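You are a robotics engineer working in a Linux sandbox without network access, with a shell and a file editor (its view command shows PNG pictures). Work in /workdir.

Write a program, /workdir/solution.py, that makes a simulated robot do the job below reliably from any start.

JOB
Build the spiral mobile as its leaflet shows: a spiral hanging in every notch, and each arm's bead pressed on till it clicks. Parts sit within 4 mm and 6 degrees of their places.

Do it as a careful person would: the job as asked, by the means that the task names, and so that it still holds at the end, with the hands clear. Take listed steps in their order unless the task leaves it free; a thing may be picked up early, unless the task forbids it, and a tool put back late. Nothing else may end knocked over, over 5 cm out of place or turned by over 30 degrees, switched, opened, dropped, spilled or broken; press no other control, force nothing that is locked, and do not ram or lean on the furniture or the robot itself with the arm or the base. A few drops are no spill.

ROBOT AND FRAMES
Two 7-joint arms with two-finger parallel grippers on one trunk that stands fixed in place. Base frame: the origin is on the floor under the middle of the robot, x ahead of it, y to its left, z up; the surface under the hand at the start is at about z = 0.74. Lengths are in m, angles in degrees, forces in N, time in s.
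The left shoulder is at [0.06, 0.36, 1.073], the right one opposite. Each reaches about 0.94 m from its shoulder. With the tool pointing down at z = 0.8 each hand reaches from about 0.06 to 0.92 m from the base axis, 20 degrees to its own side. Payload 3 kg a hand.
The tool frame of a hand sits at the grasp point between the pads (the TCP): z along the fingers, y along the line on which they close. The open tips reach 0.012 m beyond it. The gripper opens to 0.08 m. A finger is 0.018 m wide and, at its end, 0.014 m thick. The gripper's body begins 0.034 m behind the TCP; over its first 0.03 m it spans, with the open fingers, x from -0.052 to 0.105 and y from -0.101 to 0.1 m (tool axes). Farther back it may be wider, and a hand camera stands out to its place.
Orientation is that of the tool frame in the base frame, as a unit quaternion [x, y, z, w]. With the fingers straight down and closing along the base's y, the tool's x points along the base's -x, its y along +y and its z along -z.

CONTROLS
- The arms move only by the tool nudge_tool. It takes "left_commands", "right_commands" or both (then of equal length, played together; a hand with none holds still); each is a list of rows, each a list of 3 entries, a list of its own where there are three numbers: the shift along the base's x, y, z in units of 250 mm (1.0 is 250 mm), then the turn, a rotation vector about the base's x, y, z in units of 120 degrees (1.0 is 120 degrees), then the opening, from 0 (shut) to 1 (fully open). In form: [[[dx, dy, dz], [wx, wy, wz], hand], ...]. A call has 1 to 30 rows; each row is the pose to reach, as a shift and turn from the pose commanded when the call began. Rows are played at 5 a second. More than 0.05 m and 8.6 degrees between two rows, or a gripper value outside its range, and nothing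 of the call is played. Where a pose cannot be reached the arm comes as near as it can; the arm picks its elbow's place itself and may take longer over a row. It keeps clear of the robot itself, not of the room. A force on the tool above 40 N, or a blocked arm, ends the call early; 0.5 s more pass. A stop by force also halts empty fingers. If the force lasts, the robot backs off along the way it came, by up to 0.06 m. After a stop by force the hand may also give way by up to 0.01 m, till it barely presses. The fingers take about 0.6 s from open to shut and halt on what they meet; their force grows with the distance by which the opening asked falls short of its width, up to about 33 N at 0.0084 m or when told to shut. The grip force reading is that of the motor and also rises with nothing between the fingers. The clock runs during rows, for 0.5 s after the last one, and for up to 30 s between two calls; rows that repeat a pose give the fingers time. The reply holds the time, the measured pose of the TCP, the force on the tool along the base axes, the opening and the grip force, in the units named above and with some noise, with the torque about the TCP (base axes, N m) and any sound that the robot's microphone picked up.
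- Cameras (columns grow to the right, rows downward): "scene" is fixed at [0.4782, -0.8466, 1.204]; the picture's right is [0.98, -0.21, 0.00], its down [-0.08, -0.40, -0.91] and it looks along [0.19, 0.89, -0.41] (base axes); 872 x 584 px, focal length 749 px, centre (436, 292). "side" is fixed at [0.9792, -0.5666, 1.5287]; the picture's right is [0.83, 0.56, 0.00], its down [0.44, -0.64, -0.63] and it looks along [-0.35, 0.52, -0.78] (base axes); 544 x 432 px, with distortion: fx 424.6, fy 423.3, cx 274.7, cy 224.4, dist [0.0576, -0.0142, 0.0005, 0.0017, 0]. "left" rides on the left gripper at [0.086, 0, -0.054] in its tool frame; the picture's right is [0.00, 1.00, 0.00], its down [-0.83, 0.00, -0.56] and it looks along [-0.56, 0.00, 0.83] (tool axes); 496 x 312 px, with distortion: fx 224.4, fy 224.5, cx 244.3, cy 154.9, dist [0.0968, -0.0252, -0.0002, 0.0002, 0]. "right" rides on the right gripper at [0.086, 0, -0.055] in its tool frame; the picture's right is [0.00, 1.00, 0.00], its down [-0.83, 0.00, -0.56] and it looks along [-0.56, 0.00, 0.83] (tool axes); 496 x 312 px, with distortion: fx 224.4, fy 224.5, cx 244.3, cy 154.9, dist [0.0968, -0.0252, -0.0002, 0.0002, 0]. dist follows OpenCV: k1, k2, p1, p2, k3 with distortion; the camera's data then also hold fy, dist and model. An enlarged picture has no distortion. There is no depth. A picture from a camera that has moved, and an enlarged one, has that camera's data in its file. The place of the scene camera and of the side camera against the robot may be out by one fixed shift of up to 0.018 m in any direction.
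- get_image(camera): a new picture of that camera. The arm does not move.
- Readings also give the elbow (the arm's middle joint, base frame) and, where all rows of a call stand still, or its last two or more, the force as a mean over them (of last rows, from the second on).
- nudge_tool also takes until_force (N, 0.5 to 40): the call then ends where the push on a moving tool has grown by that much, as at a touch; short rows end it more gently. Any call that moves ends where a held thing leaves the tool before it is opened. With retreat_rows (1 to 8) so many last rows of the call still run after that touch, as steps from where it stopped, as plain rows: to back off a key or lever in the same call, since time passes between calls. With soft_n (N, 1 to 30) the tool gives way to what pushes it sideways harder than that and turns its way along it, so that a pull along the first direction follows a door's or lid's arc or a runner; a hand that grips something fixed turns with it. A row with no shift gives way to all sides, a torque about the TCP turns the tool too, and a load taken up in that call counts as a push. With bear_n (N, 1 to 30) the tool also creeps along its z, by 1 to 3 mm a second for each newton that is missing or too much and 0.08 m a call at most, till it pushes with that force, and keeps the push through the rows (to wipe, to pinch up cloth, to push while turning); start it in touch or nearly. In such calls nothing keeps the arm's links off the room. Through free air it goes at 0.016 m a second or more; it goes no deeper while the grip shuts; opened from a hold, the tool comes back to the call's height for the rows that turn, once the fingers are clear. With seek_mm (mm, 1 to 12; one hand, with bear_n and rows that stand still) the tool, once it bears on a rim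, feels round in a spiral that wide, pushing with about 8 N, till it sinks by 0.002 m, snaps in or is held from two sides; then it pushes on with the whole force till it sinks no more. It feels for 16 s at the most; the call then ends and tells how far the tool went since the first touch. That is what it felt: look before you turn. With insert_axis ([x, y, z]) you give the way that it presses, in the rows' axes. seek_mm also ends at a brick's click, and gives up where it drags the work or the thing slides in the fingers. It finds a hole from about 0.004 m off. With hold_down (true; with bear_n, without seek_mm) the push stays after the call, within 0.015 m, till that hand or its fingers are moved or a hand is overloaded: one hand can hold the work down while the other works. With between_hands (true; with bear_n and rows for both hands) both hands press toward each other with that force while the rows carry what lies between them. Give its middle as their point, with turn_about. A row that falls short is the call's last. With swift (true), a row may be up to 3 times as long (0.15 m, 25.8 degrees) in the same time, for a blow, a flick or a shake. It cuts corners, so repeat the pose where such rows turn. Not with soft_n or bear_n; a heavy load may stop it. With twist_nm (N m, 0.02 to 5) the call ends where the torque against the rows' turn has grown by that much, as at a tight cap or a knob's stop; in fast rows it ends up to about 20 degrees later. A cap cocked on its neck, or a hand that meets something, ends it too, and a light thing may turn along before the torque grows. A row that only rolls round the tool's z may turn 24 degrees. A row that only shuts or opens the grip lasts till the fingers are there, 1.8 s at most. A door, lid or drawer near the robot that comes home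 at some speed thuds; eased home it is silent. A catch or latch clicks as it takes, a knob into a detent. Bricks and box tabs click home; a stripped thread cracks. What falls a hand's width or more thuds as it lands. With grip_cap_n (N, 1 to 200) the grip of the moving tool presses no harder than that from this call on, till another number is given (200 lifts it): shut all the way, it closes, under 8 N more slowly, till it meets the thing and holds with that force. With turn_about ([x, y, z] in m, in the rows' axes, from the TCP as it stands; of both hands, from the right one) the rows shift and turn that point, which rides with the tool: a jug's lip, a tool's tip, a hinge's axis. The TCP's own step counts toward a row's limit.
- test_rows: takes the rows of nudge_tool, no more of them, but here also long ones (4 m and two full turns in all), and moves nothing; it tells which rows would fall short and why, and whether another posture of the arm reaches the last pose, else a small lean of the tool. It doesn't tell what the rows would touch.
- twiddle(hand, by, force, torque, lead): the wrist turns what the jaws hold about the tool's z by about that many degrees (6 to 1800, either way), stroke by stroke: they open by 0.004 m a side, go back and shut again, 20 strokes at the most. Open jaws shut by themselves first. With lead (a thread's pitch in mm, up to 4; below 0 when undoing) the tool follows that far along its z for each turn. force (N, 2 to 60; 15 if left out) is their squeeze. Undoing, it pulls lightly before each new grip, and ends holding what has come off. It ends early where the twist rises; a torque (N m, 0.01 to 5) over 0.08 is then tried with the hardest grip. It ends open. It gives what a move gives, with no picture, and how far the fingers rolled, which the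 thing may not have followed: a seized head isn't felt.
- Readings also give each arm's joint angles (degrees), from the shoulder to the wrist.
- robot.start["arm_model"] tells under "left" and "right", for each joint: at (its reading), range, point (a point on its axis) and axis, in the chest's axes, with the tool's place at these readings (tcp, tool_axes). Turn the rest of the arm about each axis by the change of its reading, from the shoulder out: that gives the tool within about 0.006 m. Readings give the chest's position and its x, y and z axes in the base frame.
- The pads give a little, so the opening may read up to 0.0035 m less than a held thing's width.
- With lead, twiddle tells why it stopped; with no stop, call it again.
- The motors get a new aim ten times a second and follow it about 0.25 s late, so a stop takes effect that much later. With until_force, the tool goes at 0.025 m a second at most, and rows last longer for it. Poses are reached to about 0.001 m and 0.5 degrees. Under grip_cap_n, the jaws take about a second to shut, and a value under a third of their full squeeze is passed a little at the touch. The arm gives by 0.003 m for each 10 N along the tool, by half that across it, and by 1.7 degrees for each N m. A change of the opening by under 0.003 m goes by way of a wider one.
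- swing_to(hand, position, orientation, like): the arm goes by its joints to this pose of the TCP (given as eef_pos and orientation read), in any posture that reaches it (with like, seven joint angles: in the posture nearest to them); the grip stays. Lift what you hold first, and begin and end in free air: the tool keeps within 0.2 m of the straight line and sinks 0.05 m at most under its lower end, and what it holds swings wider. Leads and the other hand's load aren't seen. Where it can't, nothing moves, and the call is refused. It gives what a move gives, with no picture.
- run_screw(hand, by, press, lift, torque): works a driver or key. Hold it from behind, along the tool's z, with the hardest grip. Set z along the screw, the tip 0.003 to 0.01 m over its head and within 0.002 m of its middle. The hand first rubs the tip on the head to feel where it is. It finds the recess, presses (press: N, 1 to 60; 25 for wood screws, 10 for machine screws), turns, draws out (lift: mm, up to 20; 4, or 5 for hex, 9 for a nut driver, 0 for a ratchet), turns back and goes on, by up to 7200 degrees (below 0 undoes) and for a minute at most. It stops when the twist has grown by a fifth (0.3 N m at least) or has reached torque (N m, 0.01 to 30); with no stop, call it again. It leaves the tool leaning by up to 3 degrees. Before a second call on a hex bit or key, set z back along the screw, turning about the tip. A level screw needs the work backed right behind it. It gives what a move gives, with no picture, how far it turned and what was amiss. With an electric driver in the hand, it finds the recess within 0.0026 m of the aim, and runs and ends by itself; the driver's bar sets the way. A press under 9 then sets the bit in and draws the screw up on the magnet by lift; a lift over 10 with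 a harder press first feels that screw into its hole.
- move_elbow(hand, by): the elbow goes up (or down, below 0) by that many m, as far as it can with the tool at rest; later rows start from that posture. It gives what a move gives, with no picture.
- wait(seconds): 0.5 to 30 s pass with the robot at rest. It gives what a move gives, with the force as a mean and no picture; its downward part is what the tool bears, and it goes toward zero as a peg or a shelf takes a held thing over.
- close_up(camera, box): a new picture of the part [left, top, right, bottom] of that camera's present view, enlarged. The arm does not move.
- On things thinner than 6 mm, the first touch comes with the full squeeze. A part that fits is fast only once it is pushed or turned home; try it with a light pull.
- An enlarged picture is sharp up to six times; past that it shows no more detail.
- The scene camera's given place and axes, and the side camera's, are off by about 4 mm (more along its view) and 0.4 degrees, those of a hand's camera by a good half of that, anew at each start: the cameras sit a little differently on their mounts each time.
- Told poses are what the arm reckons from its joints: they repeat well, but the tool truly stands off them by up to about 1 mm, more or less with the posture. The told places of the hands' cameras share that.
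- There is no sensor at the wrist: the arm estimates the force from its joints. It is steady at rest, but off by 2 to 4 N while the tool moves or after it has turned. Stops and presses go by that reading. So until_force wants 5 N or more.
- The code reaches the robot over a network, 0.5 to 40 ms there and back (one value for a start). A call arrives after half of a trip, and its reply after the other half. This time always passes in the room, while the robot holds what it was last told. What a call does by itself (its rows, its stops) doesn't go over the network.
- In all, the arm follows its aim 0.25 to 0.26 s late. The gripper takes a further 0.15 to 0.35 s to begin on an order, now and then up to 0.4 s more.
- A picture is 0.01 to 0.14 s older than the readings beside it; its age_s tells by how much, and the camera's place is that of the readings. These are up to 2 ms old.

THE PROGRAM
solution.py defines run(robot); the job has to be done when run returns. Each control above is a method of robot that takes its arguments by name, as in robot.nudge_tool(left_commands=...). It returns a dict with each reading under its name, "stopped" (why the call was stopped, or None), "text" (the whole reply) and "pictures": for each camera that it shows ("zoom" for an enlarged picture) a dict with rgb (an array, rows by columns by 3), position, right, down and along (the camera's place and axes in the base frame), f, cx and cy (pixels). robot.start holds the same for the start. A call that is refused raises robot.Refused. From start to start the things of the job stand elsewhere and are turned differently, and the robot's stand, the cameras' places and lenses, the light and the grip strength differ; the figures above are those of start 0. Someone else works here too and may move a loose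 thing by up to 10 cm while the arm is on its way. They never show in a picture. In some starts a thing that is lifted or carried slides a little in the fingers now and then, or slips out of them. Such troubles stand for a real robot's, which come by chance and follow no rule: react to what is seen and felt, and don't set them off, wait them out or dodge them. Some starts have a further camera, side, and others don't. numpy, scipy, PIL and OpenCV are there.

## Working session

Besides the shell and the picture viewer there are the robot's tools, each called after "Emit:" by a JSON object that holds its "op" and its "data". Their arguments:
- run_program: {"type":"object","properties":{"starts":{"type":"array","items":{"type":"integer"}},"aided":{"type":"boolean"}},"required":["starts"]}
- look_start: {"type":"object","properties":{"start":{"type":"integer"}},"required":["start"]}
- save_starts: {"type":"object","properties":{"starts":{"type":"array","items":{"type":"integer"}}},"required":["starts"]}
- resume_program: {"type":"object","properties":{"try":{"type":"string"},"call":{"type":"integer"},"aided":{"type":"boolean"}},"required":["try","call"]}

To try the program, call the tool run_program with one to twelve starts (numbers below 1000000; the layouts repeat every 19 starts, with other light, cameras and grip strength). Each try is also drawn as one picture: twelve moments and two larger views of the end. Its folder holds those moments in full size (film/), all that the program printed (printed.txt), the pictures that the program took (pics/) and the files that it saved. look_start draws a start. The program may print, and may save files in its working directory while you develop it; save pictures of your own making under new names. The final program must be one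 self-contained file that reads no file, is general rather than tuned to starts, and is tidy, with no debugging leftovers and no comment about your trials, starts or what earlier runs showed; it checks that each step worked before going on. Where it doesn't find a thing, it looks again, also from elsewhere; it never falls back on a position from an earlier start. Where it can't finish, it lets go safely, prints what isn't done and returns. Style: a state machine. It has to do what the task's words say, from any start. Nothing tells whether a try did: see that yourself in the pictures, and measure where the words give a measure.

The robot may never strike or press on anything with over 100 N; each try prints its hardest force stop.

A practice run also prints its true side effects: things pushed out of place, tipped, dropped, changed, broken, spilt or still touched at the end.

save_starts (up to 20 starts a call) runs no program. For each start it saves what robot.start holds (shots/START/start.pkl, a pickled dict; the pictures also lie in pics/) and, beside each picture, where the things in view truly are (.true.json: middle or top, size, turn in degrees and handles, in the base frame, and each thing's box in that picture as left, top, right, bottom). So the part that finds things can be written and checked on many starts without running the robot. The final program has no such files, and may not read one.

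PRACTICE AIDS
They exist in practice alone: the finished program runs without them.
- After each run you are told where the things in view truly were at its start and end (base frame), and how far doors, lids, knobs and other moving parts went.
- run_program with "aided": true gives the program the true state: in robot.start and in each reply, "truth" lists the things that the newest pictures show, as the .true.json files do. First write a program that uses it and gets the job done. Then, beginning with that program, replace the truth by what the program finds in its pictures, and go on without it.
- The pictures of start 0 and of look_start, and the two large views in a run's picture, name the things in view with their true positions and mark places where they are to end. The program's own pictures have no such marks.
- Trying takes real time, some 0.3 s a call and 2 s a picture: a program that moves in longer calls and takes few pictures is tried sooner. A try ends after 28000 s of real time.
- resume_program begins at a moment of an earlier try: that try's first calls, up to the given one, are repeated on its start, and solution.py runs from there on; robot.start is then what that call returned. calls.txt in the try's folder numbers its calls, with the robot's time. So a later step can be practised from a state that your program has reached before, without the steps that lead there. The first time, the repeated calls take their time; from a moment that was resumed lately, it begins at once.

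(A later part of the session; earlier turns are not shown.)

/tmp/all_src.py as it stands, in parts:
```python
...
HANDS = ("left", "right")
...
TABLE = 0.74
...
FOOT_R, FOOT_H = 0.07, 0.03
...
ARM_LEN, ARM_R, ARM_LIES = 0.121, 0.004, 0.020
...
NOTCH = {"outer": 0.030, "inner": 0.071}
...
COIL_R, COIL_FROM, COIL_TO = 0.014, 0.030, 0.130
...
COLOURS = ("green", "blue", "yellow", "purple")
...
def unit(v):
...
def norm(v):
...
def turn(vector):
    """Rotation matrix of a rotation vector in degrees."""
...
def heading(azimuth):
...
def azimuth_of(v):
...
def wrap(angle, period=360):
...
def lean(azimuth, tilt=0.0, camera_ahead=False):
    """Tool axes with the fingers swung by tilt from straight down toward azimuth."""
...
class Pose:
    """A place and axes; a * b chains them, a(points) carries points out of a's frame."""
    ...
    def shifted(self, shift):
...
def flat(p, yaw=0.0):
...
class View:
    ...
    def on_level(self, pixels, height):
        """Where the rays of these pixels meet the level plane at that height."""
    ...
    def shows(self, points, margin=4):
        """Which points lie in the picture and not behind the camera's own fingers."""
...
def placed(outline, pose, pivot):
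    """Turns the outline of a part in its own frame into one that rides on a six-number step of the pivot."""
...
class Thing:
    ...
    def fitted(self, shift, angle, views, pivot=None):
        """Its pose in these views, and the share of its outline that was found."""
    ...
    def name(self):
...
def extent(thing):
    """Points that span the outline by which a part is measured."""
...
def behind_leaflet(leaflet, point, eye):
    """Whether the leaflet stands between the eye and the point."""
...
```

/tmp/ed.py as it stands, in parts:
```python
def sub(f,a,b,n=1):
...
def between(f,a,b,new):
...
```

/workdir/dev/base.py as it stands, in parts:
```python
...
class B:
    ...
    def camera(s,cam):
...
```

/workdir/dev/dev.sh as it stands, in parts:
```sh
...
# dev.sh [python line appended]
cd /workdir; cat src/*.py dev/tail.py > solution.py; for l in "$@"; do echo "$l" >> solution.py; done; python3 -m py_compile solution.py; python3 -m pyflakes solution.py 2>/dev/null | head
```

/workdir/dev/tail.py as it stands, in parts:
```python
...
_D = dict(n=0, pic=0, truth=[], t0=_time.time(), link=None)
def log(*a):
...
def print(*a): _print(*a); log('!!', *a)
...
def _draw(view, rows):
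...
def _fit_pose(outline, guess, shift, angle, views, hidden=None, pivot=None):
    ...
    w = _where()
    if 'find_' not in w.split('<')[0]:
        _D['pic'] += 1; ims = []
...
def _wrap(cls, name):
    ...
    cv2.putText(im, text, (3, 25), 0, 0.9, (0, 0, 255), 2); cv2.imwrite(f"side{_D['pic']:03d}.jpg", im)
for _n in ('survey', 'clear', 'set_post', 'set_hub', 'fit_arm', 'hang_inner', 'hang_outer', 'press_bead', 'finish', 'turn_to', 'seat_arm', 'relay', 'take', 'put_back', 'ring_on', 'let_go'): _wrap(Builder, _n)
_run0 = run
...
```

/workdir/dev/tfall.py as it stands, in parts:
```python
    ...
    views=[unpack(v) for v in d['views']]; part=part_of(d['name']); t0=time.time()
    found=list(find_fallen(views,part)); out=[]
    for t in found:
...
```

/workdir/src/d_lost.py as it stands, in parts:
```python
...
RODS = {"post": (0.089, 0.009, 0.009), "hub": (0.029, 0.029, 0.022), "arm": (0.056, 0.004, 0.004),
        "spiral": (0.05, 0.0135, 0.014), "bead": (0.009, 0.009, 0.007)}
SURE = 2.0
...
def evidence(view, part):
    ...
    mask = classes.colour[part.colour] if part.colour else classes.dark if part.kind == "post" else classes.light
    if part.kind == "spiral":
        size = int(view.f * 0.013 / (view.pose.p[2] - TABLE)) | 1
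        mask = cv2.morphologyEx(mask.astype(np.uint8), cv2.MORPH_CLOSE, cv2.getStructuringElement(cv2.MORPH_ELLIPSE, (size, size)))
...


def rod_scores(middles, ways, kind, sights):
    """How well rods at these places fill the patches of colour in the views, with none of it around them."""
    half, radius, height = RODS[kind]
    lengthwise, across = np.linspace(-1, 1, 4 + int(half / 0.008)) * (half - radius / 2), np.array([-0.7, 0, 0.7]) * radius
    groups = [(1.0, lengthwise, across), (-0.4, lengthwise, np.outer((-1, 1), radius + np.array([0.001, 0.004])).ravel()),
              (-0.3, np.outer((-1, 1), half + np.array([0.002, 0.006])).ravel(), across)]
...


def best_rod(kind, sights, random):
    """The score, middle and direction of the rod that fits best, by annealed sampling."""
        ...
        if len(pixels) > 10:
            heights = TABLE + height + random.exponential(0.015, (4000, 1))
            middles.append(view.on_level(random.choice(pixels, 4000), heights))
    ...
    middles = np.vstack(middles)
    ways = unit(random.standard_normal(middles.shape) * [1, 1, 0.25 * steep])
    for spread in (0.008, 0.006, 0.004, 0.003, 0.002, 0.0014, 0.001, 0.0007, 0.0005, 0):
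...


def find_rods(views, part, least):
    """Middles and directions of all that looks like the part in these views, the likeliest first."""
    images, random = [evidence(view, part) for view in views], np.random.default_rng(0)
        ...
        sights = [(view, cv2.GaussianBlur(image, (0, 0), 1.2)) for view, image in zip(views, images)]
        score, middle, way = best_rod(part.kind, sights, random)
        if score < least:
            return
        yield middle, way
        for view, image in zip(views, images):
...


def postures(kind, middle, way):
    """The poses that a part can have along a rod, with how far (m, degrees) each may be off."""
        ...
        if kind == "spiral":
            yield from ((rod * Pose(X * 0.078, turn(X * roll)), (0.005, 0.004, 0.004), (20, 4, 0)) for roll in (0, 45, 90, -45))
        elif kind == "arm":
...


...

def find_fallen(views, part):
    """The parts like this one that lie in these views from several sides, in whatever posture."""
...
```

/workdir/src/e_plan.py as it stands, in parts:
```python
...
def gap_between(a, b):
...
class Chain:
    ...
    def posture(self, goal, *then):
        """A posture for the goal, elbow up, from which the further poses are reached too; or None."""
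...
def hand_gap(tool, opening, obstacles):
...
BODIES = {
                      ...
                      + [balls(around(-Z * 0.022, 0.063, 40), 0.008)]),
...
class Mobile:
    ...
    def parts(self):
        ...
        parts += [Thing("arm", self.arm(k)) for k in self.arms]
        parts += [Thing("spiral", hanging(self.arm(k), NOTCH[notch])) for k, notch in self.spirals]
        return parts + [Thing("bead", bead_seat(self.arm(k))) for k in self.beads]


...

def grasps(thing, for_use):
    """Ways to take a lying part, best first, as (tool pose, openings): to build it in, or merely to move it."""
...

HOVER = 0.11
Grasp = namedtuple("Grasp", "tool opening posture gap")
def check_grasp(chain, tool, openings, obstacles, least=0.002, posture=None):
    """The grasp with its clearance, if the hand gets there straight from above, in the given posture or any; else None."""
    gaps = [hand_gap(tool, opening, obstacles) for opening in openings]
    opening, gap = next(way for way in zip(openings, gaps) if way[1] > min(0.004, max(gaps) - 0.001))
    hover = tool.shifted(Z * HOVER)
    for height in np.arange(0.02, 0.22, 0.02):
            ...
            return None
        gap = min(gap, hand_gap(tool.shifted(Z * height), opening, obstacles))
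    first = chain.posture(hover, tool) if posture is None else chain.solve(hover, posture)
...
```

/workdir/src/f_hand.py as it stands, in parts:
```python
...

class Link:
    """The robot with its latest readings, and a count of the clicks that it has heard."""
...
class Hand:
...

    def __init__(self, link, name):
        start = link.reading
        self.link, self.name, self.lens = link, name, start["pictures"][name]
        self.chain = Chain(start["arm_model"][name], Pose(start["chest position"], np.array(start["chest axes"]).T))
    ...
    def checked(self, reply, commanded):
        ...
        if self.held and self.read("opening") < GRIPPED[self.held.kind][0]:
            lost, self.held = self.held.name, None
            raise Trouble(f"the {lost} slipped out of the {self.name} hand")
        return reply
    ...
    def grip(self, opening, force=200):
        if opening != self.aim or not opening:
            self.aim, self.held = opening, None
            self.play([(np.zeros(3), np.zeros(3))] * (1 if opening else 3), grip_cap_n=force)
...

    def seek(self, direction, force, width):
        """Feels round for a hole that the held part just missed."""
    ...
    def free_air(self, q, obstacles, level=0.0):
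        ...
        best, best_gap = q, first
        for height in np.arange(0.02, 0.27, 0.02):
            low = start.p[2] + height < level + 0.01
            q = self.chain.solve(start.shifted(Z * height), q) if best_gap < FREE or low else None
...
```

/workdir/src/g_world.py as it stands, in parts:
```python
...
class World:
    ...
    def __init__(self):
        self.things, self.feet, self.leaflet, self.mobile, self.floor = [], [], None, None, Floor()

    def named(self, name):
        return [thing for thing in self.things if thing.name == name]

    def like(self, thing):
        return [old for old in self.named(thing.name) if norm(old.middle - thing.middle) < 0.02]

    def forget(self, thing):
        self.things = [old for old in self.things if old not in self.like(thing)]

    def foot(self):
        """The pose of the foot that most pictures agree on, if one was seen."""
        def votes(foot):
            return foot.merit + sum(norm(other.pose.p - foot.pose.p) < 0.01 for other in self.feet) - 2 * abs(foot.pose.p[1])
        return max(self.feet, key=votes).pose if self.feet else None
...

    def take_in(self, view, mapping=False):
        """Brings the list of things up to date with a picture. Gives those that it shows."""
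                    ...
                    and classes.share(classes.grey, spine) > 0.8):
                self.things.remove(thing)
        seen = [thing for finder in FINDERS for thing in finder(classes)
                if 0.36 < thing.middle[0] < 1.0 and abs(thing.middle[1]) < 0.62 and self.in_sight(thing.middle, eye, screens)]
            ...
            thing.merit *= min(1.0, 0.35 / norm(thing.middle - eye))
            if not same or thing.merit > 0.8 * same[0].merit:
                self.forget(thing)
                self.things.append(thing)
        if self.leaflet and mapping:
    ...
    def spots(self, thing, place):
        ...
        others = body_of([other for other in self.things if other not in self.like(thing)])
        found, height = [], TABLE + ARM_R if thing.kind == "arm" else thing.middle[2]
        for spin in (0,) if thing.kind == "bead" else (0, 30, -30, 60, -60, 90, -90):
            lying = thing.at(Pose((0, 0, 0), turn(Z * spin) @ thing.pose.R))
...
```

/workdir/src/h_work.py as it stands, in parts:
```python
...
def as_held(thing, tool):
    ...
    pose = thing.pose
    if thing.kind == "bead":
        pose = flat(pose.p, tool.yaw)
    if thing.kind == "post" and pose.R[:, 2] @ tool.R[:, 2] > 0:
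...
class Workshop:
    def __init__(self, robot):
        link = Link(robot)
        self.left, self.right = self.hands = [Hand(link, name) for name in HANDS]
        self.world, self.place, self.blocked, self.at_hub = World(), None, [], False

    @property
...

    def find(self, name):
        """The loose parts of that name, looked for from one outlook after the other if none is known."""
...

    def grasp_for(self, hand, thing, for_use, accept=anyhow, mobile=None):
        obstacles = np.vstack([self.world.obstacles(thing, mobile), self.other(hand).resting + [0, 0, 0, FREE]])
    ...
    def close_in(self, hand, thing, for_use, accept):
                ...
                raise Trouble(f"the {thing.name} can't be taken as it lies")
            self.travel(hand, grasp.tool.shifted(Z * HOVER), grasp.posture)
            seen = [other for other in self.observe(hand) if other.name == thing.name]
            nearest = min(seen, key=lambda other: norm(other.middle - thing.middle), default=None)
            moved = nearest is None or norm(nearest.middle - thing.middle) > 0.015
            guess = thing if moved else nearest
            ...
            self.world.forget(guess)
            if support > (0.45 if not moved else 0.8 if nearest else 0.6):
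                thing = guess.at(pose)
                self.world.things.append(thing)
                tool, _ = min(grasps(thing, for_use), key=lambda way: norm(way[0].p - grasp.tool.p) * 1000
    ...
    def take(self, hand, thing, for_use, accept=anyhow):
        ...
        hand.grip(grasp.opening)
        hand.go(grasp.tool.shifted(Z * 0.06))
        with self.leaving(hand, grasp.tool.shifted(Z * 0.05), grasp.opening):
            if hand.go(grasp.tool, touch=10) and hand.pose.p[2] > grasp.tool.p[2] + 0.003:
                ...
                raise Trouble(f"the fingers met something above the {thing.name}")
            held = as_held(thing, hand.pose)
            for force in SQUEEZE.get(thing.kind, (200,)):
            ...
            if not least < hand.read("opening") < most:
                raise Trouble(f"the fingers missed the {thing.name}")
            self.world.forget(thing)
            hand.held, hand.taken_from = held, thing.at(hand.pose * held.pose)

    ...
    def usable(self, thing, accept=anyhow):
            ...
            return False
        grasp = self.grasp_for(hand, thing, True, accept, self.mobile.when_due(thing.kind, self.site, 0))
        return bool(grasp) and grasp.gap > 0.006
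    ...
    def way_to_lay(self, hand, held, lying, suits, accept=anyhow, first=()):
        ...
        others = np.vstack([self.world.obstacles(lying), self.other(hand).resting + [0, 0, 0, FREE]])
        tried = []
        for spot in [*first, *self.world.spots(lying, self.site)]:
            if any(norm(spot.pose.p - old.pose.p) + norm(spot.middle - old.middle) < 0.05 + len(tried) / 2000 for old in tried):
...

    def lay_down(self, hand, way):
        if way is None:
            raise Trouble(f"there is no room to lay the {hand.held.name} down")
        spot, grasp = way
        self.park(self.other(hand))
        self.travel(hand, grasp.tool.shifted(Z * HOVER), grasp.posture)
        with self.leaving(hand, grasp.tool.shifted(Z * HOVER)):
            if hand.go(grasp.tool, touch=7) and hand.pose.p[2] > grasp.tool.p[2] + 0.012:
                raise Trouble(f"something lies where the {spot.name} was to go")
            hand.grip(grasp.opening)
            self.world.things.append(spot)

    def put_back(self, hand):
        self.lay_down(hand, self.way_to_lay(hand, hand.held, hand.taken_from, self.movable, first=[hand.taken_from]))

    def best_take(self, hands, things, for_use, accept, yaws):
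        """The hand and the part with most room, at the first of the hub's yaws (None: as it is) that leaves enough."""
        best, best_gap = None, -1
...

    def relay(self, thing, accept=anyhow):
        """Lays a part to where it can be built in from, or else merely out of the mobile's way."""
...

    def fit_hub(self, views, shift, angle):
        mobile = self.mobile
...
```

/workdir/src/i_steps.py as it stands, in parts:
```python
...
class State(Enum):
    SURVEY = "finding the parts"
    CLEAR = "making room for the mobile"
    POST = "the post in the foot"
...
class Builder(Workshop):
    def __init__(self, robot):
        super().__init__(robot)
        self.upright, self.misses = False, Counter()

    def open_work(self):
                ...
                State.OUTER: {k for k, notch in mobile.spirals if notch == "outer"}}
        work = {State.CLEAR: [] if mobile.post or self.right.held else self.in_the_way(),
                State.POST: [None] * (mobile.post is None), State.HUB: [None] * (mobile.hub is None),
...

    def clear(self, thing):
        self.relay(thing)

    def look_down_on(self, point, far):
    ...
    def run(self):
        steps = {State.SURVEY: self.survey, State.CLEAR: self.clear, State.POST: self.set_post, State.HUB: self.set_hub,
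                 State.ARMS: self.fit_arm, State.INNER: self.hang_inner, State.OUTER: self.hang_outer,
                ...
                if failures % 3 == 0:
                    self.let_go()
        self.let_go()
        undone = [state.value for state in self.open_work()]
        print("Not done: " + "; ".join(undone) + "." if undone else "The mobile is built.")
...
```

```bash
cd /workdir; cp -r src /tmp/src_before_recovery; python3 - <<'E'
exec(open('/workdir/dev/ed.py').read())
# ---- d_lost
sub('d_lost.py','def best_rod(kind, sights, random):','def best_rod(kind, sights, possible, random):')
sub('d_lost.py','''    half, radius, height = RODS[kind]
    steep, middles = half > 2 * radius, []
''','''    half, radius, height = RODS[kind]
    steep, middles = half > 2 * radius, np.zeros((0, 3))
''')
between('d_lost.py','''            heights = TABLE + height + random.exponential''','''    ways = unit(random.standard_normal''','''            seeds = view.on_level(random.choice(pixels, 20000), TABLE + height + random.exponential(0.015, (20000, 1)))
            middles = np.vstack([middles, seeds[possible(seeds)][:4000]])
    if not len(middles):
        return -1.0, None, None
''')
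sub('d_lost.py','''def find_rods(views, part, least):
    """Middles and directions of all that looks like the part in these views, the likeliest first."""''','''def find_rods(views, part, possible):
    """Scores, middles and directions of all that looks like the part at possible places, the likeliest first."""''')
sub('d_lost.py','''best_rod(part.kind, sights, random)
        if score < least:
            return
        yield middle, way''','''best_rod(part.kind, sights, possible, random)
        if score < 0.25:
            return
        yield score, middle, way''')
sub('d_lost.py','(0.005, 0.004, 0.004), (20, 4, 0))','0.0055, (20, 4, 0))')
between('d_lost.py','def find_fallen(','        if part.kind == "spiral":\n            ahead','''def find_fallen(views, part, possible):
    """The parts like this one that lie in these views from several sides, in whatever posture."""
    for score, middle, way in find_rods(views, part, possible):
        fits = [part.at(guess).fitted(shift, angle, views) for guess, shift, angle in postures(part.kind, middle, way)]
        pose, support = max(fits, key=lambda found: found[1])
        if support < 0.35 or support + score < 1.1 or all(view.shows(extent(part.at(pose))).mean() < 0.7 for view in views):
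            continue
''')
sub('dev/tfall.py','find_fallen(views,part)','find_fallen(views,part,lambda p: np.linalg.norm((p-d["at"])[:,:2],axis=1)<RODS[part.kind][0]+0.045)')

# ---- e_plan
sub('e_plan.py','''        parts += [Thing("spiral", hanging(self.arm(k), NOTCH[notch])) for k, notch in self.spirals]
        return parts + [Thing("bead", bead_seat(self.arm(k))) for k in self.beads]''','''        parts += [Thing("spiral", hanging(self.arm(k), NOTCH[notch]), COLOURS[k] if notch == "outer" else "orange")
                  for k, notch in self.spirals]
        return parts + [Thing("bead", bead_seat(self.arm(k)), COLOURS[k]) for k in self.beads]''')
between('e_plan.py','def grasps(thing, for_use):','HOVER = 0.11','''def askew(kind, up):
    """By how many degrees a part is tipped, given the room's upward direction in its own axes."""
    if kind in ("bead", "hub"):
        return np.degrees(np.arccos(np.clip(up[..., 2], -1, 1)))
    return np.degrees(np.abs(np.arcsin(np.clip(up[..., 2 if kind == "post" else 0], -1, 1))))


def roll_of(spiral):
    return wrap(np.degrees(np.arctan2(*spiral.pose.R[2, 1:])), 180)


def lies_well(thing):
    """Whether a part lies in the posture in which it is taken for building in."""
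    if thing.kind == "spiral" and abs(roll_of(thing)) > 13:
        return False
    return askew(thing.kind, thing.pose.R[2]) < {"bead": 40, "hub": 15, "spiral": 6}.get(thing.kind, 3.5)


def righting(thing, R):
    """The turn of a tool with these axes that best rights the part in its fingers, and the tip that remains."""
    tilts, start = np.radians(np.arange(-18, 55, 2)), np.arcsin(R[2, 0])
    ups = np.c_[np.sin(tilts), 0 * tilts, -np.cos(tilts)] @ R.T @ thing.pose.R
    left = np.maximum(askew(thing.kind, ups), 20 if thing.kind in ("bead", "hub") else 0)
    best = np.argmin(left + np.abs(tilts - start))
    return turn(R[:, 1] * np.degrees(tilts[best] - start)), left[best]


def grasps(thing, for_use):
    """Ways to take a lying part, best first, as (tool pose, openings): to build it in, or merely to move it."""
    pose, yaw, well, ways = thing.pose, thing.pose.yaw, lies_well(thing), []

    def add(point, azimuths, tilts, ahead, openings, cost=0.0, rise=0.0):
        for azimuth, tilt in product(azimuths, tilts):
            R = lean(azimuth, tilt, ahead)
            height = max(point[2] + rise, lowest(R))
            back = heading(azimuth) * (height - point[2]) / 2 * (tilt > 36)
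            effort = cost + abs(tilt - tilts[0]) / 10 + abs(wrap(azimuth)) / 150
            effort += 0 if well else max(righting(thing, R)[1], 35 * (thing.kind in ("bead", "hub"))) / 3
            ways.append((effort, Pose([*(point - back)[:2], height], R), openings))

    if for_use and not well:
        return []
    if thing.kind == "post":
        for along, shift in product((pose.R[:, 2], -pose.R[:, 2]), (0.0, -0.015, 0.015, -0.03)):
            point, azimuths = pose.p + along * shift, [azimuth_of(along)]
            if for_use:
                add(point, azimuths, (35, 28, 20), True, (0.04, 0.03), abs(shift) * 60)
            else:
                add(point, azimuths, (0, 10, 18), False, (0.04, 0.03), abs(shift) * 60)
                add(point + along * shift, azimuths, (0, 20), True, (0.04, 0.03), abs(shift) * 120 + 2)
    elif thing.kind == "hub":
        azimuths = [azimuth_of(side) + 90 * way for side in pose.R.T[:2] if abs(side[2]) < 0.5 for way in (1, -1)]
        add(pose.p, azimuths, (0, 8, 15, 22), False, (0.078, 0.068), 0.0, 0.009)
        add(pose.p, azimuths, (0, 8, 15, 22) if well else (20, 36, 52), True, (0.078, 0.068), 1.0, 0.009 * well)
    elif thing.kind == "arm":
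        tilts = (15, 8, 0, 20) if well and pose.p[2] > TABLE + ARM_LIES / 2 else (0, 8)
        add(pose(X * 0.0505), [yaw], tilts, False, (0.024, 0.018), rise=0.0025)
        for along, ahead in () if for_use else product((0.06, 0.045, 0.085, 0.1, 0.018, 0.113), (False, True)):
            add(pose(X * along), [yaw, yaw + 180], (0, 15, 30)[:2 + ahead], ahead, (0.024, 0.018, 0.014),
                1 + abs(along - 0.06) * 60 + ahead, 0.0035)
    elif thing.kind == "spiral":
        if for_use:
            add(pose(-X * 0.045), [yaw], (0, 5, 10), True, (0.046, 0.04, 0.035))
        for back, ahead in () if for_use else product((0.07, 0.09, 0.05, 0.11, 0.122), (True, False)):
            add(pose(-X * back), [yaw, yaw + 180], (0, 10, 20, 28, 45)[:4 + ahead], ahead, (0.046, 0.04, 0.035),
                abs(back - 0.07) * 30 + 0.5 * (not ahead))
    else:
        add(pose.p, np.arange(0, 360, 30), (0,), True, (0.04, 0.03))
        add(pose.p, np.arange(0, 360, 30), (0, 8, 15), False, (0.04, 0.03), 0.3)
        if not for_use:
            add(pose.p, np.arange(-120, 121, 15), (22, 30, 42, 52), True, (0.04, 0.03, 0.025), 2.5)
    return [way[1:] for way in sorted(ways, key=lambda way: way[0])]


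def backed(tool, far):
    """The tool on its way to or from a grasp: above it, or behind it if it leans much."""
    return tool.shifted(far * (Z if tool.R[2, 2] < -0.8 else -tool.R[:, 2]))


''')
sub('e_plan.py','gets there straight from above, in the given posture or any; else None','gets straight to it, in the given posture or any; else None')
sub('e_plan.py','hover = tool.shifted(Z * HOVER)','hover = backed(tool, HOVER)')
sub('e_plan.py','hand_gap(tool.shifted(Z * height), opening, obstacles))','hand_gap(backed(tool, height), opening, obstacles))')

# ---- f_hand
sub('f_hand.py','''    def __init__(self, link, name):
        start = link.reading
''','''    def __init__(self, link, name, last_seen):
        start, self.last_seen = link.reading, last_seen
''')
sub('f_hand.py','''            lost, self.held = self.held.name, None
            raise Trouble(f"the {lost} slipped out of the {self.name} hand")''','''            lost = self.load
            self.grip(GRIPPED[lost.kind][1] + 0.014)
            raise Slip(f"the {lost.name} slipped out of the {self.name} hand")''')
sub('f_hand.py','''        if opening != self.aim or not opening:
''','''        if self.held:
            self.last_seen[self.held.name] = self.load.middle
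        if opening != self.aim or not opening:
''')
sub('f_hand.py','''class Link:''','''class Slip(Trouble):
    """The held part has left the fingers."""


class Link:''')
sub('f_hand.py','''        for height in np.arange(0.02, 0.27, 0.02):
            low''','''        for height in np.arange(0.02, 0.27, 0.02):
            low''')

# ---- g_world
sub('g_world.py','''None, None, Floor()
''','''None, None, Floor()
        self.last_seen = {}
''')
between('g_world.py','    def like(self, thing):','    def foot(self):','''    def like(self, thing):
        """The known parts that are this very one."""
        return [old for old in self.named(thing.name) if norm(old.middle - thing.middle) < (
            0.008 if min(old.merit, thing.merit) >= SURE and thing.kind == "arm" else 0.02)]

    def forget(self, thing):
        self.things = [old for old in self.things if old not in self.like(thing)]
        self.last_seen[thing.name] = thing.middle

''')
sub('g_world.py','                self.things.remove(thing)\n','                self.forget(thing)\n')
sub('g_world.py','''            if not same or thing.merit > 0.8 * same[0].merit:
                self.forget(thing)
                self.things.append(thing)''','''            if all(thing.merit > 0.8 * old.merit for old in same):
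                self.things = [old for old in self.things if old not in same] + [thing]''')
sub('g_world.py','''    def take_in(self''','''    def resting_point(self, point, eye):
        """The point, drawn toward the eye till it is out of the foot and before the leaflet."""
        for far in np.arange(0, 0.1, 0.005):
            at = point + unit(eye - point) * far
            in_foot = norm((at - self.mobile.foot.p)[:2]) < FOOT_R - 0.005 and at[2] < TABLE + FOOT_H + 0.007
            if not in_foot and not (self.leaflet and behind_leaflet(self.leaflet, at, eye)):
                return at
        return point

    def unexplained(self, points):
        """Which points lie over the table and in no known part."""
        plan = body_of(self.things + self.mobile.parts()[:1]) * [1, 1, 0, 1]
        plan = plan[:len(plan) - len(BODIES["foot"]) + 1]
        inland = self.floor.inland(points) > 0.002
        inland[inland] = np.min(distance.cdist(points[inland] * [1, 1, 0], plan[:, :3]) - plan[:, 3], 1) > 0.003
        return inland

    def take_in(self''')
between('g_world.py','    def unexplained(','    def take_in(','''    def unexplained(self, points):
        """Which points lie over the table and in no known part."""
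        plan, free = body_of(self.things), self.floor.inland(points) > 0.002
        free[free] = np.all(distance.cdist(points[free, :2], plan[:, :2]) > plan[:, 3] + 0.003, 1)
        return free

''')
sub('g_world.py','''        found, height = [], TABLE + ARM_R if thing.kind == "arm" else thing.middle[2]
        for spin in (0,) if thing.kind == "bead" else (0, 30, -30, 60, -60, 90, -90):''','''        found, height = [], TABLE + RODS[thing.kind][2]
        for spin in (0,) if thing.kind == "bead" else range(-150, 181, 30):''')

# ---- h_work
sub('h_work.py','''    if thing.kind == "bead":
        pose = flat(pose.p, tool.yaw)''','''    if thing.kind == "bead" and lies_well(thing):
        pose = flat(pose.p, tool.yaw)''')
sub('h_work.py','''        link = Link(robot)
        self.left, self.right = self.hands = [Hand(link, name) for name in HANDS]
        self.world, self.place, self.blocked, self.at_hub = World(), None, [], False
''','''        link, self.world = Link(robot), World()
        self.left, self.right = self.hands = [Hand(link, name, self.world.last_seen) for name in HANDS]
        self.place, self.blocked, self.at_hub = None, [], False
''')
between('h_work.py','    def find(self, name):','    def grasp_for(','''    def stand_for(self, hand, eye, point):
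        """A pose and posture of the hand with its camera at the eye and the point well in its picture, or None."""
        bearing, obstacles = azimuth_of(point - hand.chain.shoulder), self.world.obstacles()
        leans = [lean(bearing + aside, tilt, ahead) for aside in (0, 30, -30, 60, -60, 90, -90)
                 for tilt, ahead in ((-8, False), (-22, False), (4, True), (18, True), (34, True), (50, True))]
        for R in [R for R in leans if R @ hand.camera.R @ unit([0, -0.14, 1]) @ unit(point - eye) > 0.955][:5]:
            goal = Pose(eye - R @ hand.camera.p, R)
            q = hand.chain.posture(goal) if hand_gap(goal, OPEN, obstacles) > 0.02 else None
            if q is not None and hand.clearance(q, obstacles) > 0.02:
                return goal, q
        return None

    def vantages(self, hand, point, screens):
        """Up to three stands from which the hand sees a point from different sides, the first as nearly above as can be."""
        rays = [Z] + [unit(Z + heading(azimuth) * slope) for slope in (0.3, 0.65, 1.0) for azimuth in range(0, 360, 45)]
        stands, taken = [], []
        while rays and len(stands) < 3:
            ray = min(rays, key=lambda ray: sum(ray @ old for old in taken) + (ray[2] < 0.8) if taken else -ray[2])
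            eyes = [point + ray * far for far in (0.25, 0.36) if self.world.in_sight(point, point + ray * far, screens)]
            stand = next(filter(None, (self.stand_for(hand, eye, point) for eye in eyes)), None)
            rays = [other for other in rays if other @ ray < (0.95 if stand else 0.999)]
            if stand:
                stands.append(stand)
                taken.append(ray)
        return stands

    def leads(self, hand, part):
        """The places at which the hand's camera now shows something like the part, and where none is known."""
        view = self.look(hand)
        standing = self.world.standing()
        view.screens = np.vstack([view.screens, standing[standing[:, 2] > TABLE + FOOT_H + 0.015]])
        return [self.world.resting_point(middle, view.pose.p)
                for score, middle, _ in find_rods([view], part, self.world.unexplained) if score > 0.4]

    def examine(self, part, point):
        """Looks at a place from several sides, and takes in the parts of this sort that lie there. Gives further leads."""
        reach, body = RODS[part.kind][0] + 0.045, body_of(self.mobile.parts()) + [0, 0, 0, 0.003]
        screens = body[body[:, 2] > point[2] + 0.005]
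        views, leads = [], []
        for hand in sorted(self.hands, key=lambda hand: norm(point - hand.chain.shoulder)):
            for stand in [] if hand.held or len(views) > 1 else self.vantages(hand, point, screens):
                self.park(self.other(hand))
                hand.grip(OPEN)
                self.travel(hand, *stand)
                leads = leads or self.leads(hand, part)
                views.append(self.look(hand, point, reach))
                views[-1].screens = np.vstack([views[-1].screens, screens])
        if len(views) > 1:
            for thing in find_fallen(views, part, lambda points: np.linalg.norm((points - point)[:, :2], axis=1) < reach):
                self.world.forget(thing)
                self.world.things.append(thing)
        return leads

    def missing(self, name):
        known = self.world.things + self.mobile.parts() + [hand.held for hand in self.hands if hand.held]
        return sum(thing.name == name for thing in known) < PARTS[name]

    def search(self, name):
        """Looks for a missing part where it was last, and then wherever an outlook shows something like it."""
        *colour, kind = name.split()
        part, outlooks, tried = Thing(kind, Pose(), *colour), list(product(OUTLOOKS, self.hands)), []
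        last = self.world.last_seen.get(name)
        leads = [] if last is None else [self.world.resting_point(np.r_[last[:2], TABLE + RODS[kind][2]], last + Z)]
        while self.missing(name) and (leads or outlooks) and len(tried) < 8:
            if leads:
                point = leads.pop(0)
                if all(norm(point - old) > 0.025 for old in tried[last is not None:]):
                    tried.append(point)
                    leads += self.examine(part, point)
                continue
            outlook, hand = outlooks.pop(0)
            if not hand.held:
                self.park(self.other(hand))
                hand.grip(OPEN)
                self.visit(hand, outlook)
                leads = self.leads(hand, part)

    def find(self, name):
        """The loose parts of that name. If none is known it is looked for, also with the mobile turned aside."""
        for aside in (0, 45) if self.mobile.arms else (0,):
            if not self.world.named(name):
                if aside:
                    self.turn_to(self.mobile.hub.yaw + aside)
                self.search(name)
        if not self.world.named(name):
            raise Trouble(f"no {name} is to be seen")
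        return self.world.named(name)

''')
sub('h_work.py','''            self.travel(hand, grasp.tool.shifted(Z * HOVER), grasp.posture)
            seen = [other for other in self.observe(hand) if other.name == thing.name]
            nearest = min(seen, key=lambda other: norm(other.middle - thing.middle), default=None)
''','''            self.travel(hand, backed(grasp.tool, HOVER), grasp.posture)
            seen = [other for other in self.observe(hand) if other.name == thing.name and thing.merit < SURE]
            nearest = min(seen, key=lambda other: norm(other.middle - thing.middle), default=None)
''')
sub('h_work.py','''            if support > (0.45 if not moved else 0.8 if nearest else 0.6):
                thing = guess.at(pose)
''','''            if support > (0.3 if thing.merit >= SURE else 0.45 if not moved else 0.8 if nearest else 0.6):
                thing = guess.at(pose if lies_well(guess) == lies_well(guess.at(pose)) else guess.pose)
''')
between('h_work.py','        hand.go(grasp.tool.shifted(Z * 0.06))\n        with','            held = as_held(thing, hand.pose)','''        hand.go(backed(grasp.tool, 0.06))
        with self.leaving(hand, backed(grasp.tool, 0.05), grasp.opening):
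            self.world.forget(thing)
            if hand.go(grasp.tool, touch=10):
                if hand.pose.p[2] > grasp.tool.p[2] + (0.003 if for_use else 0.007):
                    self.blocked = self.blocked[-8:] + [grasp.tool]
                    raise Trouble(f"the fingers met something above the {thing.name}")
                hand.step(Z * 0.001)
''')
sub('h_work.py','''                raise Trouble(f"the fingers missed the {thing.name}")
            self.world.forget(thing)
''','''                self.blocked = self.blocked[-8:] + [grasp.tool]
                raise Trouble(f"the fingers missed the {thing.name}")
''')
sub('h_work.py','''        grasp = self.grasp_for(hand, thing, True, accept, self.mobile.when_due''','''        thing = thing if lies_well(thing) else thing.at(flat(thing.pose.p, thing.pose.yaw))
        grasp = self.grasp_for(hand, thing, True, accept, self.mobile.when_due''')
sub('h_work.py','''        tried = []
        for spot in [*first, *self.world.spots(lying, self.site)]:''','''        if not lies_well(lying):
            lying = lying.at(Pose(lying.pose.p, righting(lying, lying.pose.R @ held.pose.R.T)[0] @ lying.pose.R))
        tried = []
        for spot in [*first, *self.world.spots(lying, self.site)]:''')
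between('h_work.py','    def lay_down(self','    def best_take(','''    def lay_down(self, hand, way):
        """Lays the held part down. It counts as missing till it has been looked at."""
        if way is None:
            raise Trouble(f"there is no room to lay the {hand.held.name} down")
        spot, grasp = way
        self.park(self.other(hand))
        self.travel(hand, backed(grasp.tool, HOVER), grasp.posture)
        with self.leaving(hand, backed(grasp.tool, HOVER)):
            if hand.go(grasp.tool, touch=7) and hand.pose.p[2] > grasp.tool.p[2] + 0.016:
                raise Trouble(f"something lies where the {spot.name} was to go")
            hand.grip(grasp.opening)

    def put_back(self, hand):
        lying = hand.taken_from
        self.lay_down(hand, self.way_to_lay(hand, hand.held, lying, self.movable, first=[lying] * (lying.merit < SURE)))

''')
between('h_work.py','    def relay(self','    def fit_hub(','''    def yaws_aside(self):
        return [None] + ([self.mobile.hub.yaw + aside for aside in (45, -22, 22)] if self.mobile.arms else [])

    def relay(self, thing, accept=anyhow):
        """Lays a part to where it can be built in from, or else merely out of the way. Tells whether there was a way."""
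        hands = sorted(self.hands, key=lambda hand: norm(thing.middle - hand.chain.shoulder))
        for suits, hand in product((self.usable, self.movable), hands):
            way = not hand.held and self.best_take([hand], [thing], False, anyhow, self.yaws_aside())
            if way and (suits == self.usable or thing.merit >= SURE or not self.mobile.post):
                _, _, yaw, grasp = way
                held = as_held(thing, grasp.tool)
                if self.way_to_lay(hand, held, thing.at(grasp.tool * held.pose), suits, accept):
                    if yaw is not None:
                        self.turn_to(yaw)
                    self.take(hand, thing, False)
                    way = self.way_to_lay(hand, hand.held, hand.taken_from, suits, accept)
                    if way is None:
                        self.put_back(hand)
                    else:
                        self.lay_down(hand, way)
                        self.world.things += [way[0]] * (thing.merit < SURE)
                    return True
        return False

    def ways_to_roll(self, spiral):
        """The travels of a spiral's axis that end with its ring level and more room around it, the best first."""
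        body, others = body_of([spiral]), self.world.obstacles(spiral)

        def room(shift):
            there = body + np.r_[shift, 0]
            return min(gap_between(there, others), np.min(self.world.floor.room(there) - there[:, 3]) + 0.006, 0.02)

        angles = [angle for angle in np.array([-180, 0, 180]) - roll_of(spiral) if 12 < abs(angle) < 195]
        shifts = [heading(spiral.pose.yaw - 90) * np.radians(angle) * COIL_R for angle in angles]
        free = [shift for shift in shifts if min(room(shift / 2), room(shift)) > min(room(0 * shift), 0.004)]
        return sorted(free, key=lambda shift: norm(shift) / 10 - room(shift))

    def roll(self, thing):
        """Rolls a spiral on the table under the shut fingertips. Tells whether there was a way."""
        if thing.kind != "spiral" or thing.middle[2] > TABLE + COIL_R + 0.006:
            return False
        hands = sorted((hand for hand in self.hands if not hand.held), key=lambda hand: norm(thing.middle - hand.chain.shoulder))
        for shift, yaw, hand, tilt, back, aside, ahead in product(
                self.ways_to_roll(thing), self.yaws_aside()[:2], hands, (0, 20), (0.08, 0.06, 0.105), (0, 180), (True, False)):
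            shift = shift * min(1, 0.023 / norm(shift))
            obstacles = self.world.obstacles(thing, None if yaw is None else self.mobile.turned(yaw))
            R = lean(thing.pose.yaw + aside, tilt, ahead)
            tool = Pose(thing.pose(-X * back) - shift / 2 + Z * (COIL_R + lowest(R) - TABLE), R)
            start = check_grasp(hand.chain, tool, (0,), obstacles, 0.004)
            if start and check_grasp(hand.chain, tool.shifted(2 * shift), (0,), obstacles, 0.004, start.posture):
                if yaw is not None:
                    self.turn_to(yaw)
                self.park(self.other(hand))
                self.travel(hand, backed(tool, HOVER), start.posture)
                self.world.forget(thing)
                hand.stroke(tool, 2 * shift)
                return True
        return False

    def free(self, thing, accept):
        """Makes a part easier to take: rolls it, lays it elsewhere, or takes away what lies against it."""
        body = body_of([thing])
        neighbours = [other for other in self.world.things if other is not thing and gap_between(body_of([other]), body) < 0.02]
        return (not lies_well(thing) and self.roll(thing) or self.relay(thing, accept) or self.roll(thing)
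                or any(self.relay(other) for other in neighbours))

    def fetch(self, hand, name, yaws=(), accept=anyhow):
        """Has the hand hold a part of that name, with the hub at the first of these yaws that leaves room to take it."""
        if hand.held and hand.held.name != name:
            self.put_back(hand)
        if hand.held:
            return
        things = sorted(self.find(name), key=lambda thing: norm(thing.middle - self.mobile.foot.p) + (thing.merit < 0.4))
        fallen = [thing for thing in things if thing.merit >= SURE and not lies_well(thing)]
        if not any(self.free(thing, accept) for thing in sorted(fallen, key=lambda thing: -thing.middle[2])):
            way = self.best_take([hand], things, True, accept, [*yaws[:1], None, *yaws[1:]])
            if way:
                _, thing, yaw, _ = way
                if yaw is not None:
                    self.turn_to(yaw)
                return self.take(hand, thing, True, accept)
            if not any(self.free(thing, accept) for thing in things if thing not in fallen):
                raise Trouble(f"the {name} can't be got at")
        raise Detour

''')
sub('f_hand.py','''class Link:''','''class Detour(Exception):
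    """Something else had to be done first, and the step starts anew."""


class Link:''')
sub('f_hand.py','''    def seek(self''','''    def stroke(self, tool, shift):
        """Sets the shut fingertips on what lies just under this pose, and draws them along."""
        self.grip(0, 10)
        self.go(tool.shifted(Z * 0.005))
        try:
            self.step(-Z * 0.011, pace=0.0008, touch=5)
            self.step(shift, pace=0.002)
        finally:
            self.step(Z * 0.004, pace=0.001)
            self.step(Z * 0.08)

    def seek(self''')

# ---- i_steps
sub('i_steps.py','''    CLEAR = "making''','''    SEARCH = "finding a part again"
    CLEAR = "making''')
sub('i_steps.py','self.upright, self.misses = False, Counter()','self.upright, self.misses, self.sought = False, Counter(), set()')
sub('i_steps.py','''        work = {State.CLEAR: [] if''','''        busy = any(hand.held for hand in self.hands)
        work = {State.SEARCH: [name for name in PARTS if self.missing(name) and name not in self.sought and not busy],
                State.CLEAR: [] if''')
sub('i_steps.py','''    def clear(self, thing):
        self.relay(thing)
''','''    def recover(self, name):
        """A part that isn't found now is looked for again when its turn comes."""
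        self.search(name)
        if self.missing(name):
            self.sought.add(name)

    def clear(self, thing):
        if not self.free(thing, anyhow):
            raise Trouble(f"the {thing.name} can't be moved")
''')
between('i_steps.py','        steps = {State.SURVEY','        self.let_go()\n        undone','''        steps = {State.SURVEY: self.survey, State.SEARCH: self.recover, State.CLEAR: self.clear, State.POST: self.set_post,
                 State.HUB: self.set_hub, State.ARMS: self.fit_arm, State.INNER: self.hang_inner,
                 State.OUTER: self.hang_outer, State.BEADS: self.press_bead, State.FINISH: self.finish}
        tries, failures = Counter(), 0
        while failures < 9:
            state, left = next(iter(self.open_work().items()), (State.DONE, None))
            stage = state, len(self.mobile.parts()) if self.mobile else 0
            tries[stage] += 1
            if state is State.DONE or tries[stage] > 25:
                break
            self.sought = set(filter(self.missing, self.sought))
            try:
                with suppress(Detour):
                    steps[state](left[0])
                failures = 0
            except Trouble as trouble:
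                print(f"Trouble with {state.value}: {trouble}.")
                failures += 1
                if failures % 3 == 0:
                    self.let_go()
''')
sub('i_steps.py','undone = [state.value for state in self.open_work()]','undone = [state.value for state in self.open_work() if state is not State.SEARCH]')
# logging
sub('dev/tail.py',"if 'find_' not in w.split('<')[0]:","if 'find_' not in w.split('<')[0]:")
sub('dev/tail.py',"'put_back', 'ring_on', 'let_go'): _wrap(Builder, _n)","""'put_back', 'ring_on', 'let_go', 'roll', 'search'): _wrap(Builder, _n)
def _pack(v): return dict(rgb=v.rgb.astype('f2'), p=v.pose.p, R=v.pose.R, f=v.f, c=v.centre, covered=v.covered, screens=v.screens, tool=(v.tool.p, v.tool.R))
_ff0 = find_fallen
def find_fallen(views, part, possible):
    found = list(_ff0(views, part, possible)); _D['pic'] += 1
    ims = [_draw(v, [(placed(t.outline, t.pose, t.pose)(np.zeros(6), v)[::2], (0, 255, 0)) for t in found])[:312, :496] for v in views[:3]]
    im = np.hstack([cv2.copyMakeBorder(i, 0, 312 - i.shape[0], 0, 496 - i.shape[1], 0) for i in ims]); t = f"{_D['pic']} examine {part.name}"
    cv2.putText(im, t, (3, 13), 0, 0.5, (0, 0, 0), 3); cv2.putText(im, t, (3, 13), 0, 0.5, (0, 255, 255), 1); cv2.imwrite(f"f{_D['pic']:03d}.jpg", im, [1, 88])
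    _pk.dump(dict(views=[_pack(v) for v in views], truth=_D['truth'], name=part.name, at=views[0].on_level(views[0].size / 2, TABLE + .01)), open(f"ex{_D['pic']:03d}.pkl", 'wb'))
    out = []
    for t in found:
        tr = [x for x in _D['truth'] if x['name'].split()[-1] == part.kind and norm(t.middle - x['centre']) < 0.015]
        out.append(f"{np.round(t.middle, 3)} yaw={t.pose.yaw:.0f} askew={askew(t.kind, t.pose.R[2]):.0f}" + (f" roll={roll_of(t):.0f}" if t.kind == 'spiral' else '') + (f" err={np.round((t.middle - tr[0]['centre']) * 1000).astype(int)} tilt={tr[0]['tilt']}" if tr else ''))
    log(f"   EXAM {_D['pic']} {part.name} views={len(views)}:", ' | '.join(out))
    return found""")
E
dev/dev.sh; python3 dev/tfall.py '026*/drop*' | cut -c1-150 | grep -E "post|spiral|hub"; sed -n 1,200p dev/fake.py | head -120; cat dev/fk.sh
```

```text
art22/drop00 post 1.5s z=0.748 err=[-1  0 -1] x^=89 tip=90/90
art22/drop01 hub 3.9s z=0.761 err=[-1  0 -1] x^=0 tip=1/0
art22/drop09 purple spiral 0.9s z=0.753 err=[ 0 -1 -1] x^=0 tip=1/90
art22/drop10 green spiral 0.6s z=0.754 err=[ 0 -1  0] x^=-2 tip=2/90
art22/drop11 orange spiral 0.7s z=0.754 err=[-1  0  0] x^=0 tip=1/90
art22/drop12 orange spiral 0.5s z=0.753 err=[-1 -1 -1] x^=1 tip=45/90
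art22/drop13 hub 2.5s z=0.762 err=[0 1 0] x^=-0 tip=180/180
art29/drop00 hub 2.6s z=0.763 err=[ 0 -1  1] x^=0 tip=0/0
art29/drop01 post 2.1s z=0.750 err=[0 0 1] x^=88 tip=90/90
art29/drop09 orange spiral 1.3s z=0.757 err=[-1  1  1] x^=1 tip=89/88 | z=0.754 err=[0 2 0] x^=0 tip=0/90
art29/drop10 orange spiral 0.8s z=0.757 err=[-1  0  1] x^=1 tip=90/88
art29/drop11 orange spiral 1.3s z=0.754 err=[-1  0  0] x^=0 tip=1/90
art29/drop12 orange spiral 2.5s z=0.754 err=[-1  1  0] x^=-0 tip=45/90 | z=0.754 err=[0 1 0] x^=-1 tip=1/90
art29/drop13 hub 0.2s 
# kinematic stand-in: belief = truth. usage: fake.py [-v] world ...   (world: layout number or run dir)
import sys,time,copy,traceback
exec(open('/workdir/dev/lib.py').read()); exec(open('/workdir/dev/maps.py').read())
V='-v' in sys.argv
W={'post':.0172,'hub':.056,'arm':.0068,'bead':.0189,'spiral':.027}
def where(n=4): return '<'.join([f.name for f in traceback.extract_stack()[:-1] if 'all_src' in f.filename and f.name not in('call','play','run','step','go','swing','<module>')][::-1][:n])
class Robot:
    class Refused(Exception): pass
    def __init__(s,start):
        s.start=dict(start); s.st=dict(start); s.t=0; s.n=0; s.warn={}; s.carry=0
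        ch=Pose(start['chest position'],np.array(start['chest axes']).T)
        s.ch={h:Chain(start['arm_model'][h],ch) for h in HANDS}; s.q={h:np.array(start[h+'_joint angles'],float) for h in HANDS}; s.o={h:.08 for h in HANDS}
        s.start.update(s.reply())
    def reply(s):
        r=dict(stopped=None,text='heard: snap',time=s.t); s.n+=1
        for h in HANDS:
            T=s.ch[h].forward(s.q[h])[0]
            r.update({h+'_eef_pos':T.p,h+'_orientation':Rotation.from_matrix(T.R).as_quat(),h+'_opening':s.o[h],h+'_joint angles':s.q[h].copy(),h+'_force':np.zeros(3),h+'_grip_force':0})
        return r
    def note(s,k,g):
        k=(k,where()); s.warn[k]=min(s.warn.get(k,1),g)
    def check(s,h):
        b=s.b; hand=getattr(b,h); tool,L=s.ch[h].links(s.q[h])
        if not b.world.mobile: return
        O=np.vstack([body_of(b.world.things),body_of(b.mobile.parts()+[b.world.leaflet])])
        g=links_gap(L,O)+.006
        if g<.005: s.note('links',g)
        loc=carried(tool.inverse(),O); g=gap_between(WRIST,loc)
        for m,hf,R in HAND_BLOCKS: g=min(g,np.min(np.linalg.norm(np.maximum(np.abs((loc[:,:3]-m)@R)-hf,0),axis=1)-loc[:,3]))
        if g<.002: s.note('palm-'+min(b.world.things+b.mobile.parts()+[b.world.leaflet],key=lambda t:hand_gap(tool,.2,body_of([t]))).kind,g)
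        o='left' if h=='right' else 'right'; B=s.ch[h].body(s.q[h],s.o[h])[5:]
        g=gap_between(B,s.ch[o].body(s.q[o],s.o[o]))
        if g<.012: s.note('other',g)
        g=gap_between(B,TRUNK)
        if g<-.005: s.note('trunk',g)
    def nudge_tool(s,left_commands=None,right_commands=None,**k):
        h='left' if left_commands else 'right'; rows=left_commands or right_commands; C=s.ch[h]; T=C.forward(s.q[h])[0]
        for i,(d,w,o) in enumerate(rows):
            goal=Pose(T.p+np.array(d)*.25,turn(np.array(w)*120)@T.R); m=C.margin; C.margin=lambda q:99
            q=C.solve(goal,s.q[h]); C.margin=m
            if q is None: s.note('short',-1); break
            if m(q)<3 and q[3]>43 or q[3]<32: s.note('limit',m(q)/1000)
            s.q[h]=q
            if i%3==0 or i==len(rows)-1: s.check(h)
        dt=.5+.2*len(rows); s.t+=dt; s.carry+=dt*sum(bool(x.held) for x in s.b.hands)
        if o>0: s.o[h]=o*.08
        elif s.o[h] not in W.values():
            T=C.forward(s.q[h])[0]; t=min(s.b.world.things+s.b.mobile.parts()[1:3],key=lambda t:gap_between(body_of([t]),balls(T.p,0))); s.o[h]=W[t.kind]
        if V: sys.stdout.write('\n'+' '.join(map(str,('   n',h[0],where(),C.forward(s.q[h])[0].p.round(3),s.q[h].round()))))
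        return s.reply()
    def swing_to(s,hand,position,orientation,like):
        for q in np.linspace(s.q[hand],like,6)[1:]: s.q[hand]=q; s.check(hand)
        s.t+=2; s.carry+=2*sum(bool(x.held) for x in s.b.hands)
        if V: sys.stdout.write('\n'+' '.join(map(str,('   s',hand[0],where(),np.round(position,3),s.q[hand].round()))))
        return s.reply()
    def wait(s,**k): return s.reply()
class Dummy: pass
Hand.look=lambda s,*a,**k:Dummy()
fit_pose=lambda outline,guess,*a,**k:(guess,1.0)
Classes=lambda v:v
fit_bead=lambda b,*a,**k:(b.pose,1.0)
def load(w):
    if os.path.exists(f'/workdir/dev/worlds/{w}.pkl'):
        d=pickle.load(open(f'/workdir/dev/worlds/{w}.pkl','rb'))
        return [Thing(k,Pose(p,R),c,m) for k,p,R,c,m in d['things']],Pose(*d['foot']),Thing('leaflet',Pose(*d['leaflet'])),d['bare']
    T,edge=layout(int(w)); g=Floor().grid; edge=edge or min(t.middle[0] for t in T)-.06
    return [t for t in T if t.kind not in('foot','leaflet')],[t for t in T if t.kind=='foot'][0].pose,[t for t in T if t.kind=='leaflet'][0],None if 0 else (g[:,0]>edge)&(g[:,1]>-.44)&(g[:,1]<max(t.middle[1] for t in T)+.05)
class Fake(Builder):
    def survey(s,_):
        w=s.world; w.things,foot,w.leaflet,w.floor.bare=s.given
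        for h in s.hands: s.park(h)
        w.foot=lambda:foot
        s.plan()
    def observe(s,hand,mapping=False): return list(s.world.things)
    def lower_home(s,hand,tool,depth,slack): hand.go(tool.shifted(Z*.03)); hand.go(tool)
    def relay(s,thing,*a,**k):
        s.relays.append(thing.name); t=time.process_time()
        try: return Builder.relay(s,thing,*a,**k)
        finally:
            if time.process_time()-t>20: print(f'slow relay {thing.name} {round(time.process_time()-t)}')
    def turn_to(s,yaw,*a,**k):
        s.turns+=abs(wrap(yaw-s.mobile.hub.yaw))>8; return Builder.turn_to(s,yaw,*a,**k)
exec(open('/workdir/dev/fake_more.py').read())
def make(w,seed=None):
    global find_standing_posts
    r=Robot(pickle.load(open(f'/workdir/shots/{int(str(w).split("_")[0])%19}/start.pkl','rb'))); b=r.b=Fake(r); b.given=load(w); b.relays=[]; b.turns=0
    find_standing_posts=lambda c:[Thing('post',b.mobile.post)]
    return r,b
def trial(w):
    t=time.process_time(); r,b=make(w); print('==',w,end=' ')
    said=[]
    globals()['print']=lambda *a:said.append(a[0])
    try: b.run()
    except Exception: said.append(traceback.format_exc()[-700:])
    del globals()['print']; print(' | '.join(f'{c}x {m[:110] if "File" not in m else m}' for m,c in Counter(said).items()).replace('1x The mobile is built.','OK').replace('Trouble with ',''),end='')
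    print(f'   P={b.place[:2] if b.place is not None else None} t={r.t:.0f} carry={r.carry:.0f} cpu={time.process_time()-t:.0f} turns={b.turns} relays={",".join(n[:2]+n.split()[-1][0] for n in b.relays)}')
    for (k,wh),g in r.warn.items(): print(f'   ! {k} {g*1000:.0f} {wh}')
    sys.stdout.flush()
if __name__=='__main__':
    for w in sys.argv[1:]:
        if w!='-v': trial(w)
#!/bin/bash
# fk.sh worlds... : two at a time
cd /workdir; export OMP_NUM_THREADS=1 OPENBLAS_NUM_THREADS=1; printf "%s\n" "$@" | xargs -P2 -I{} sh -c 'timeout ${T:-120} python3 dev/fake.py {} > /tmp/fk_{}.txt 2>&1 || echo " TIMEOUT" >> /tmp/fk_{}.txt'; for w in "$@"; do cut -c1-${C:-420} /tmp/fk_$w.txt; done
```

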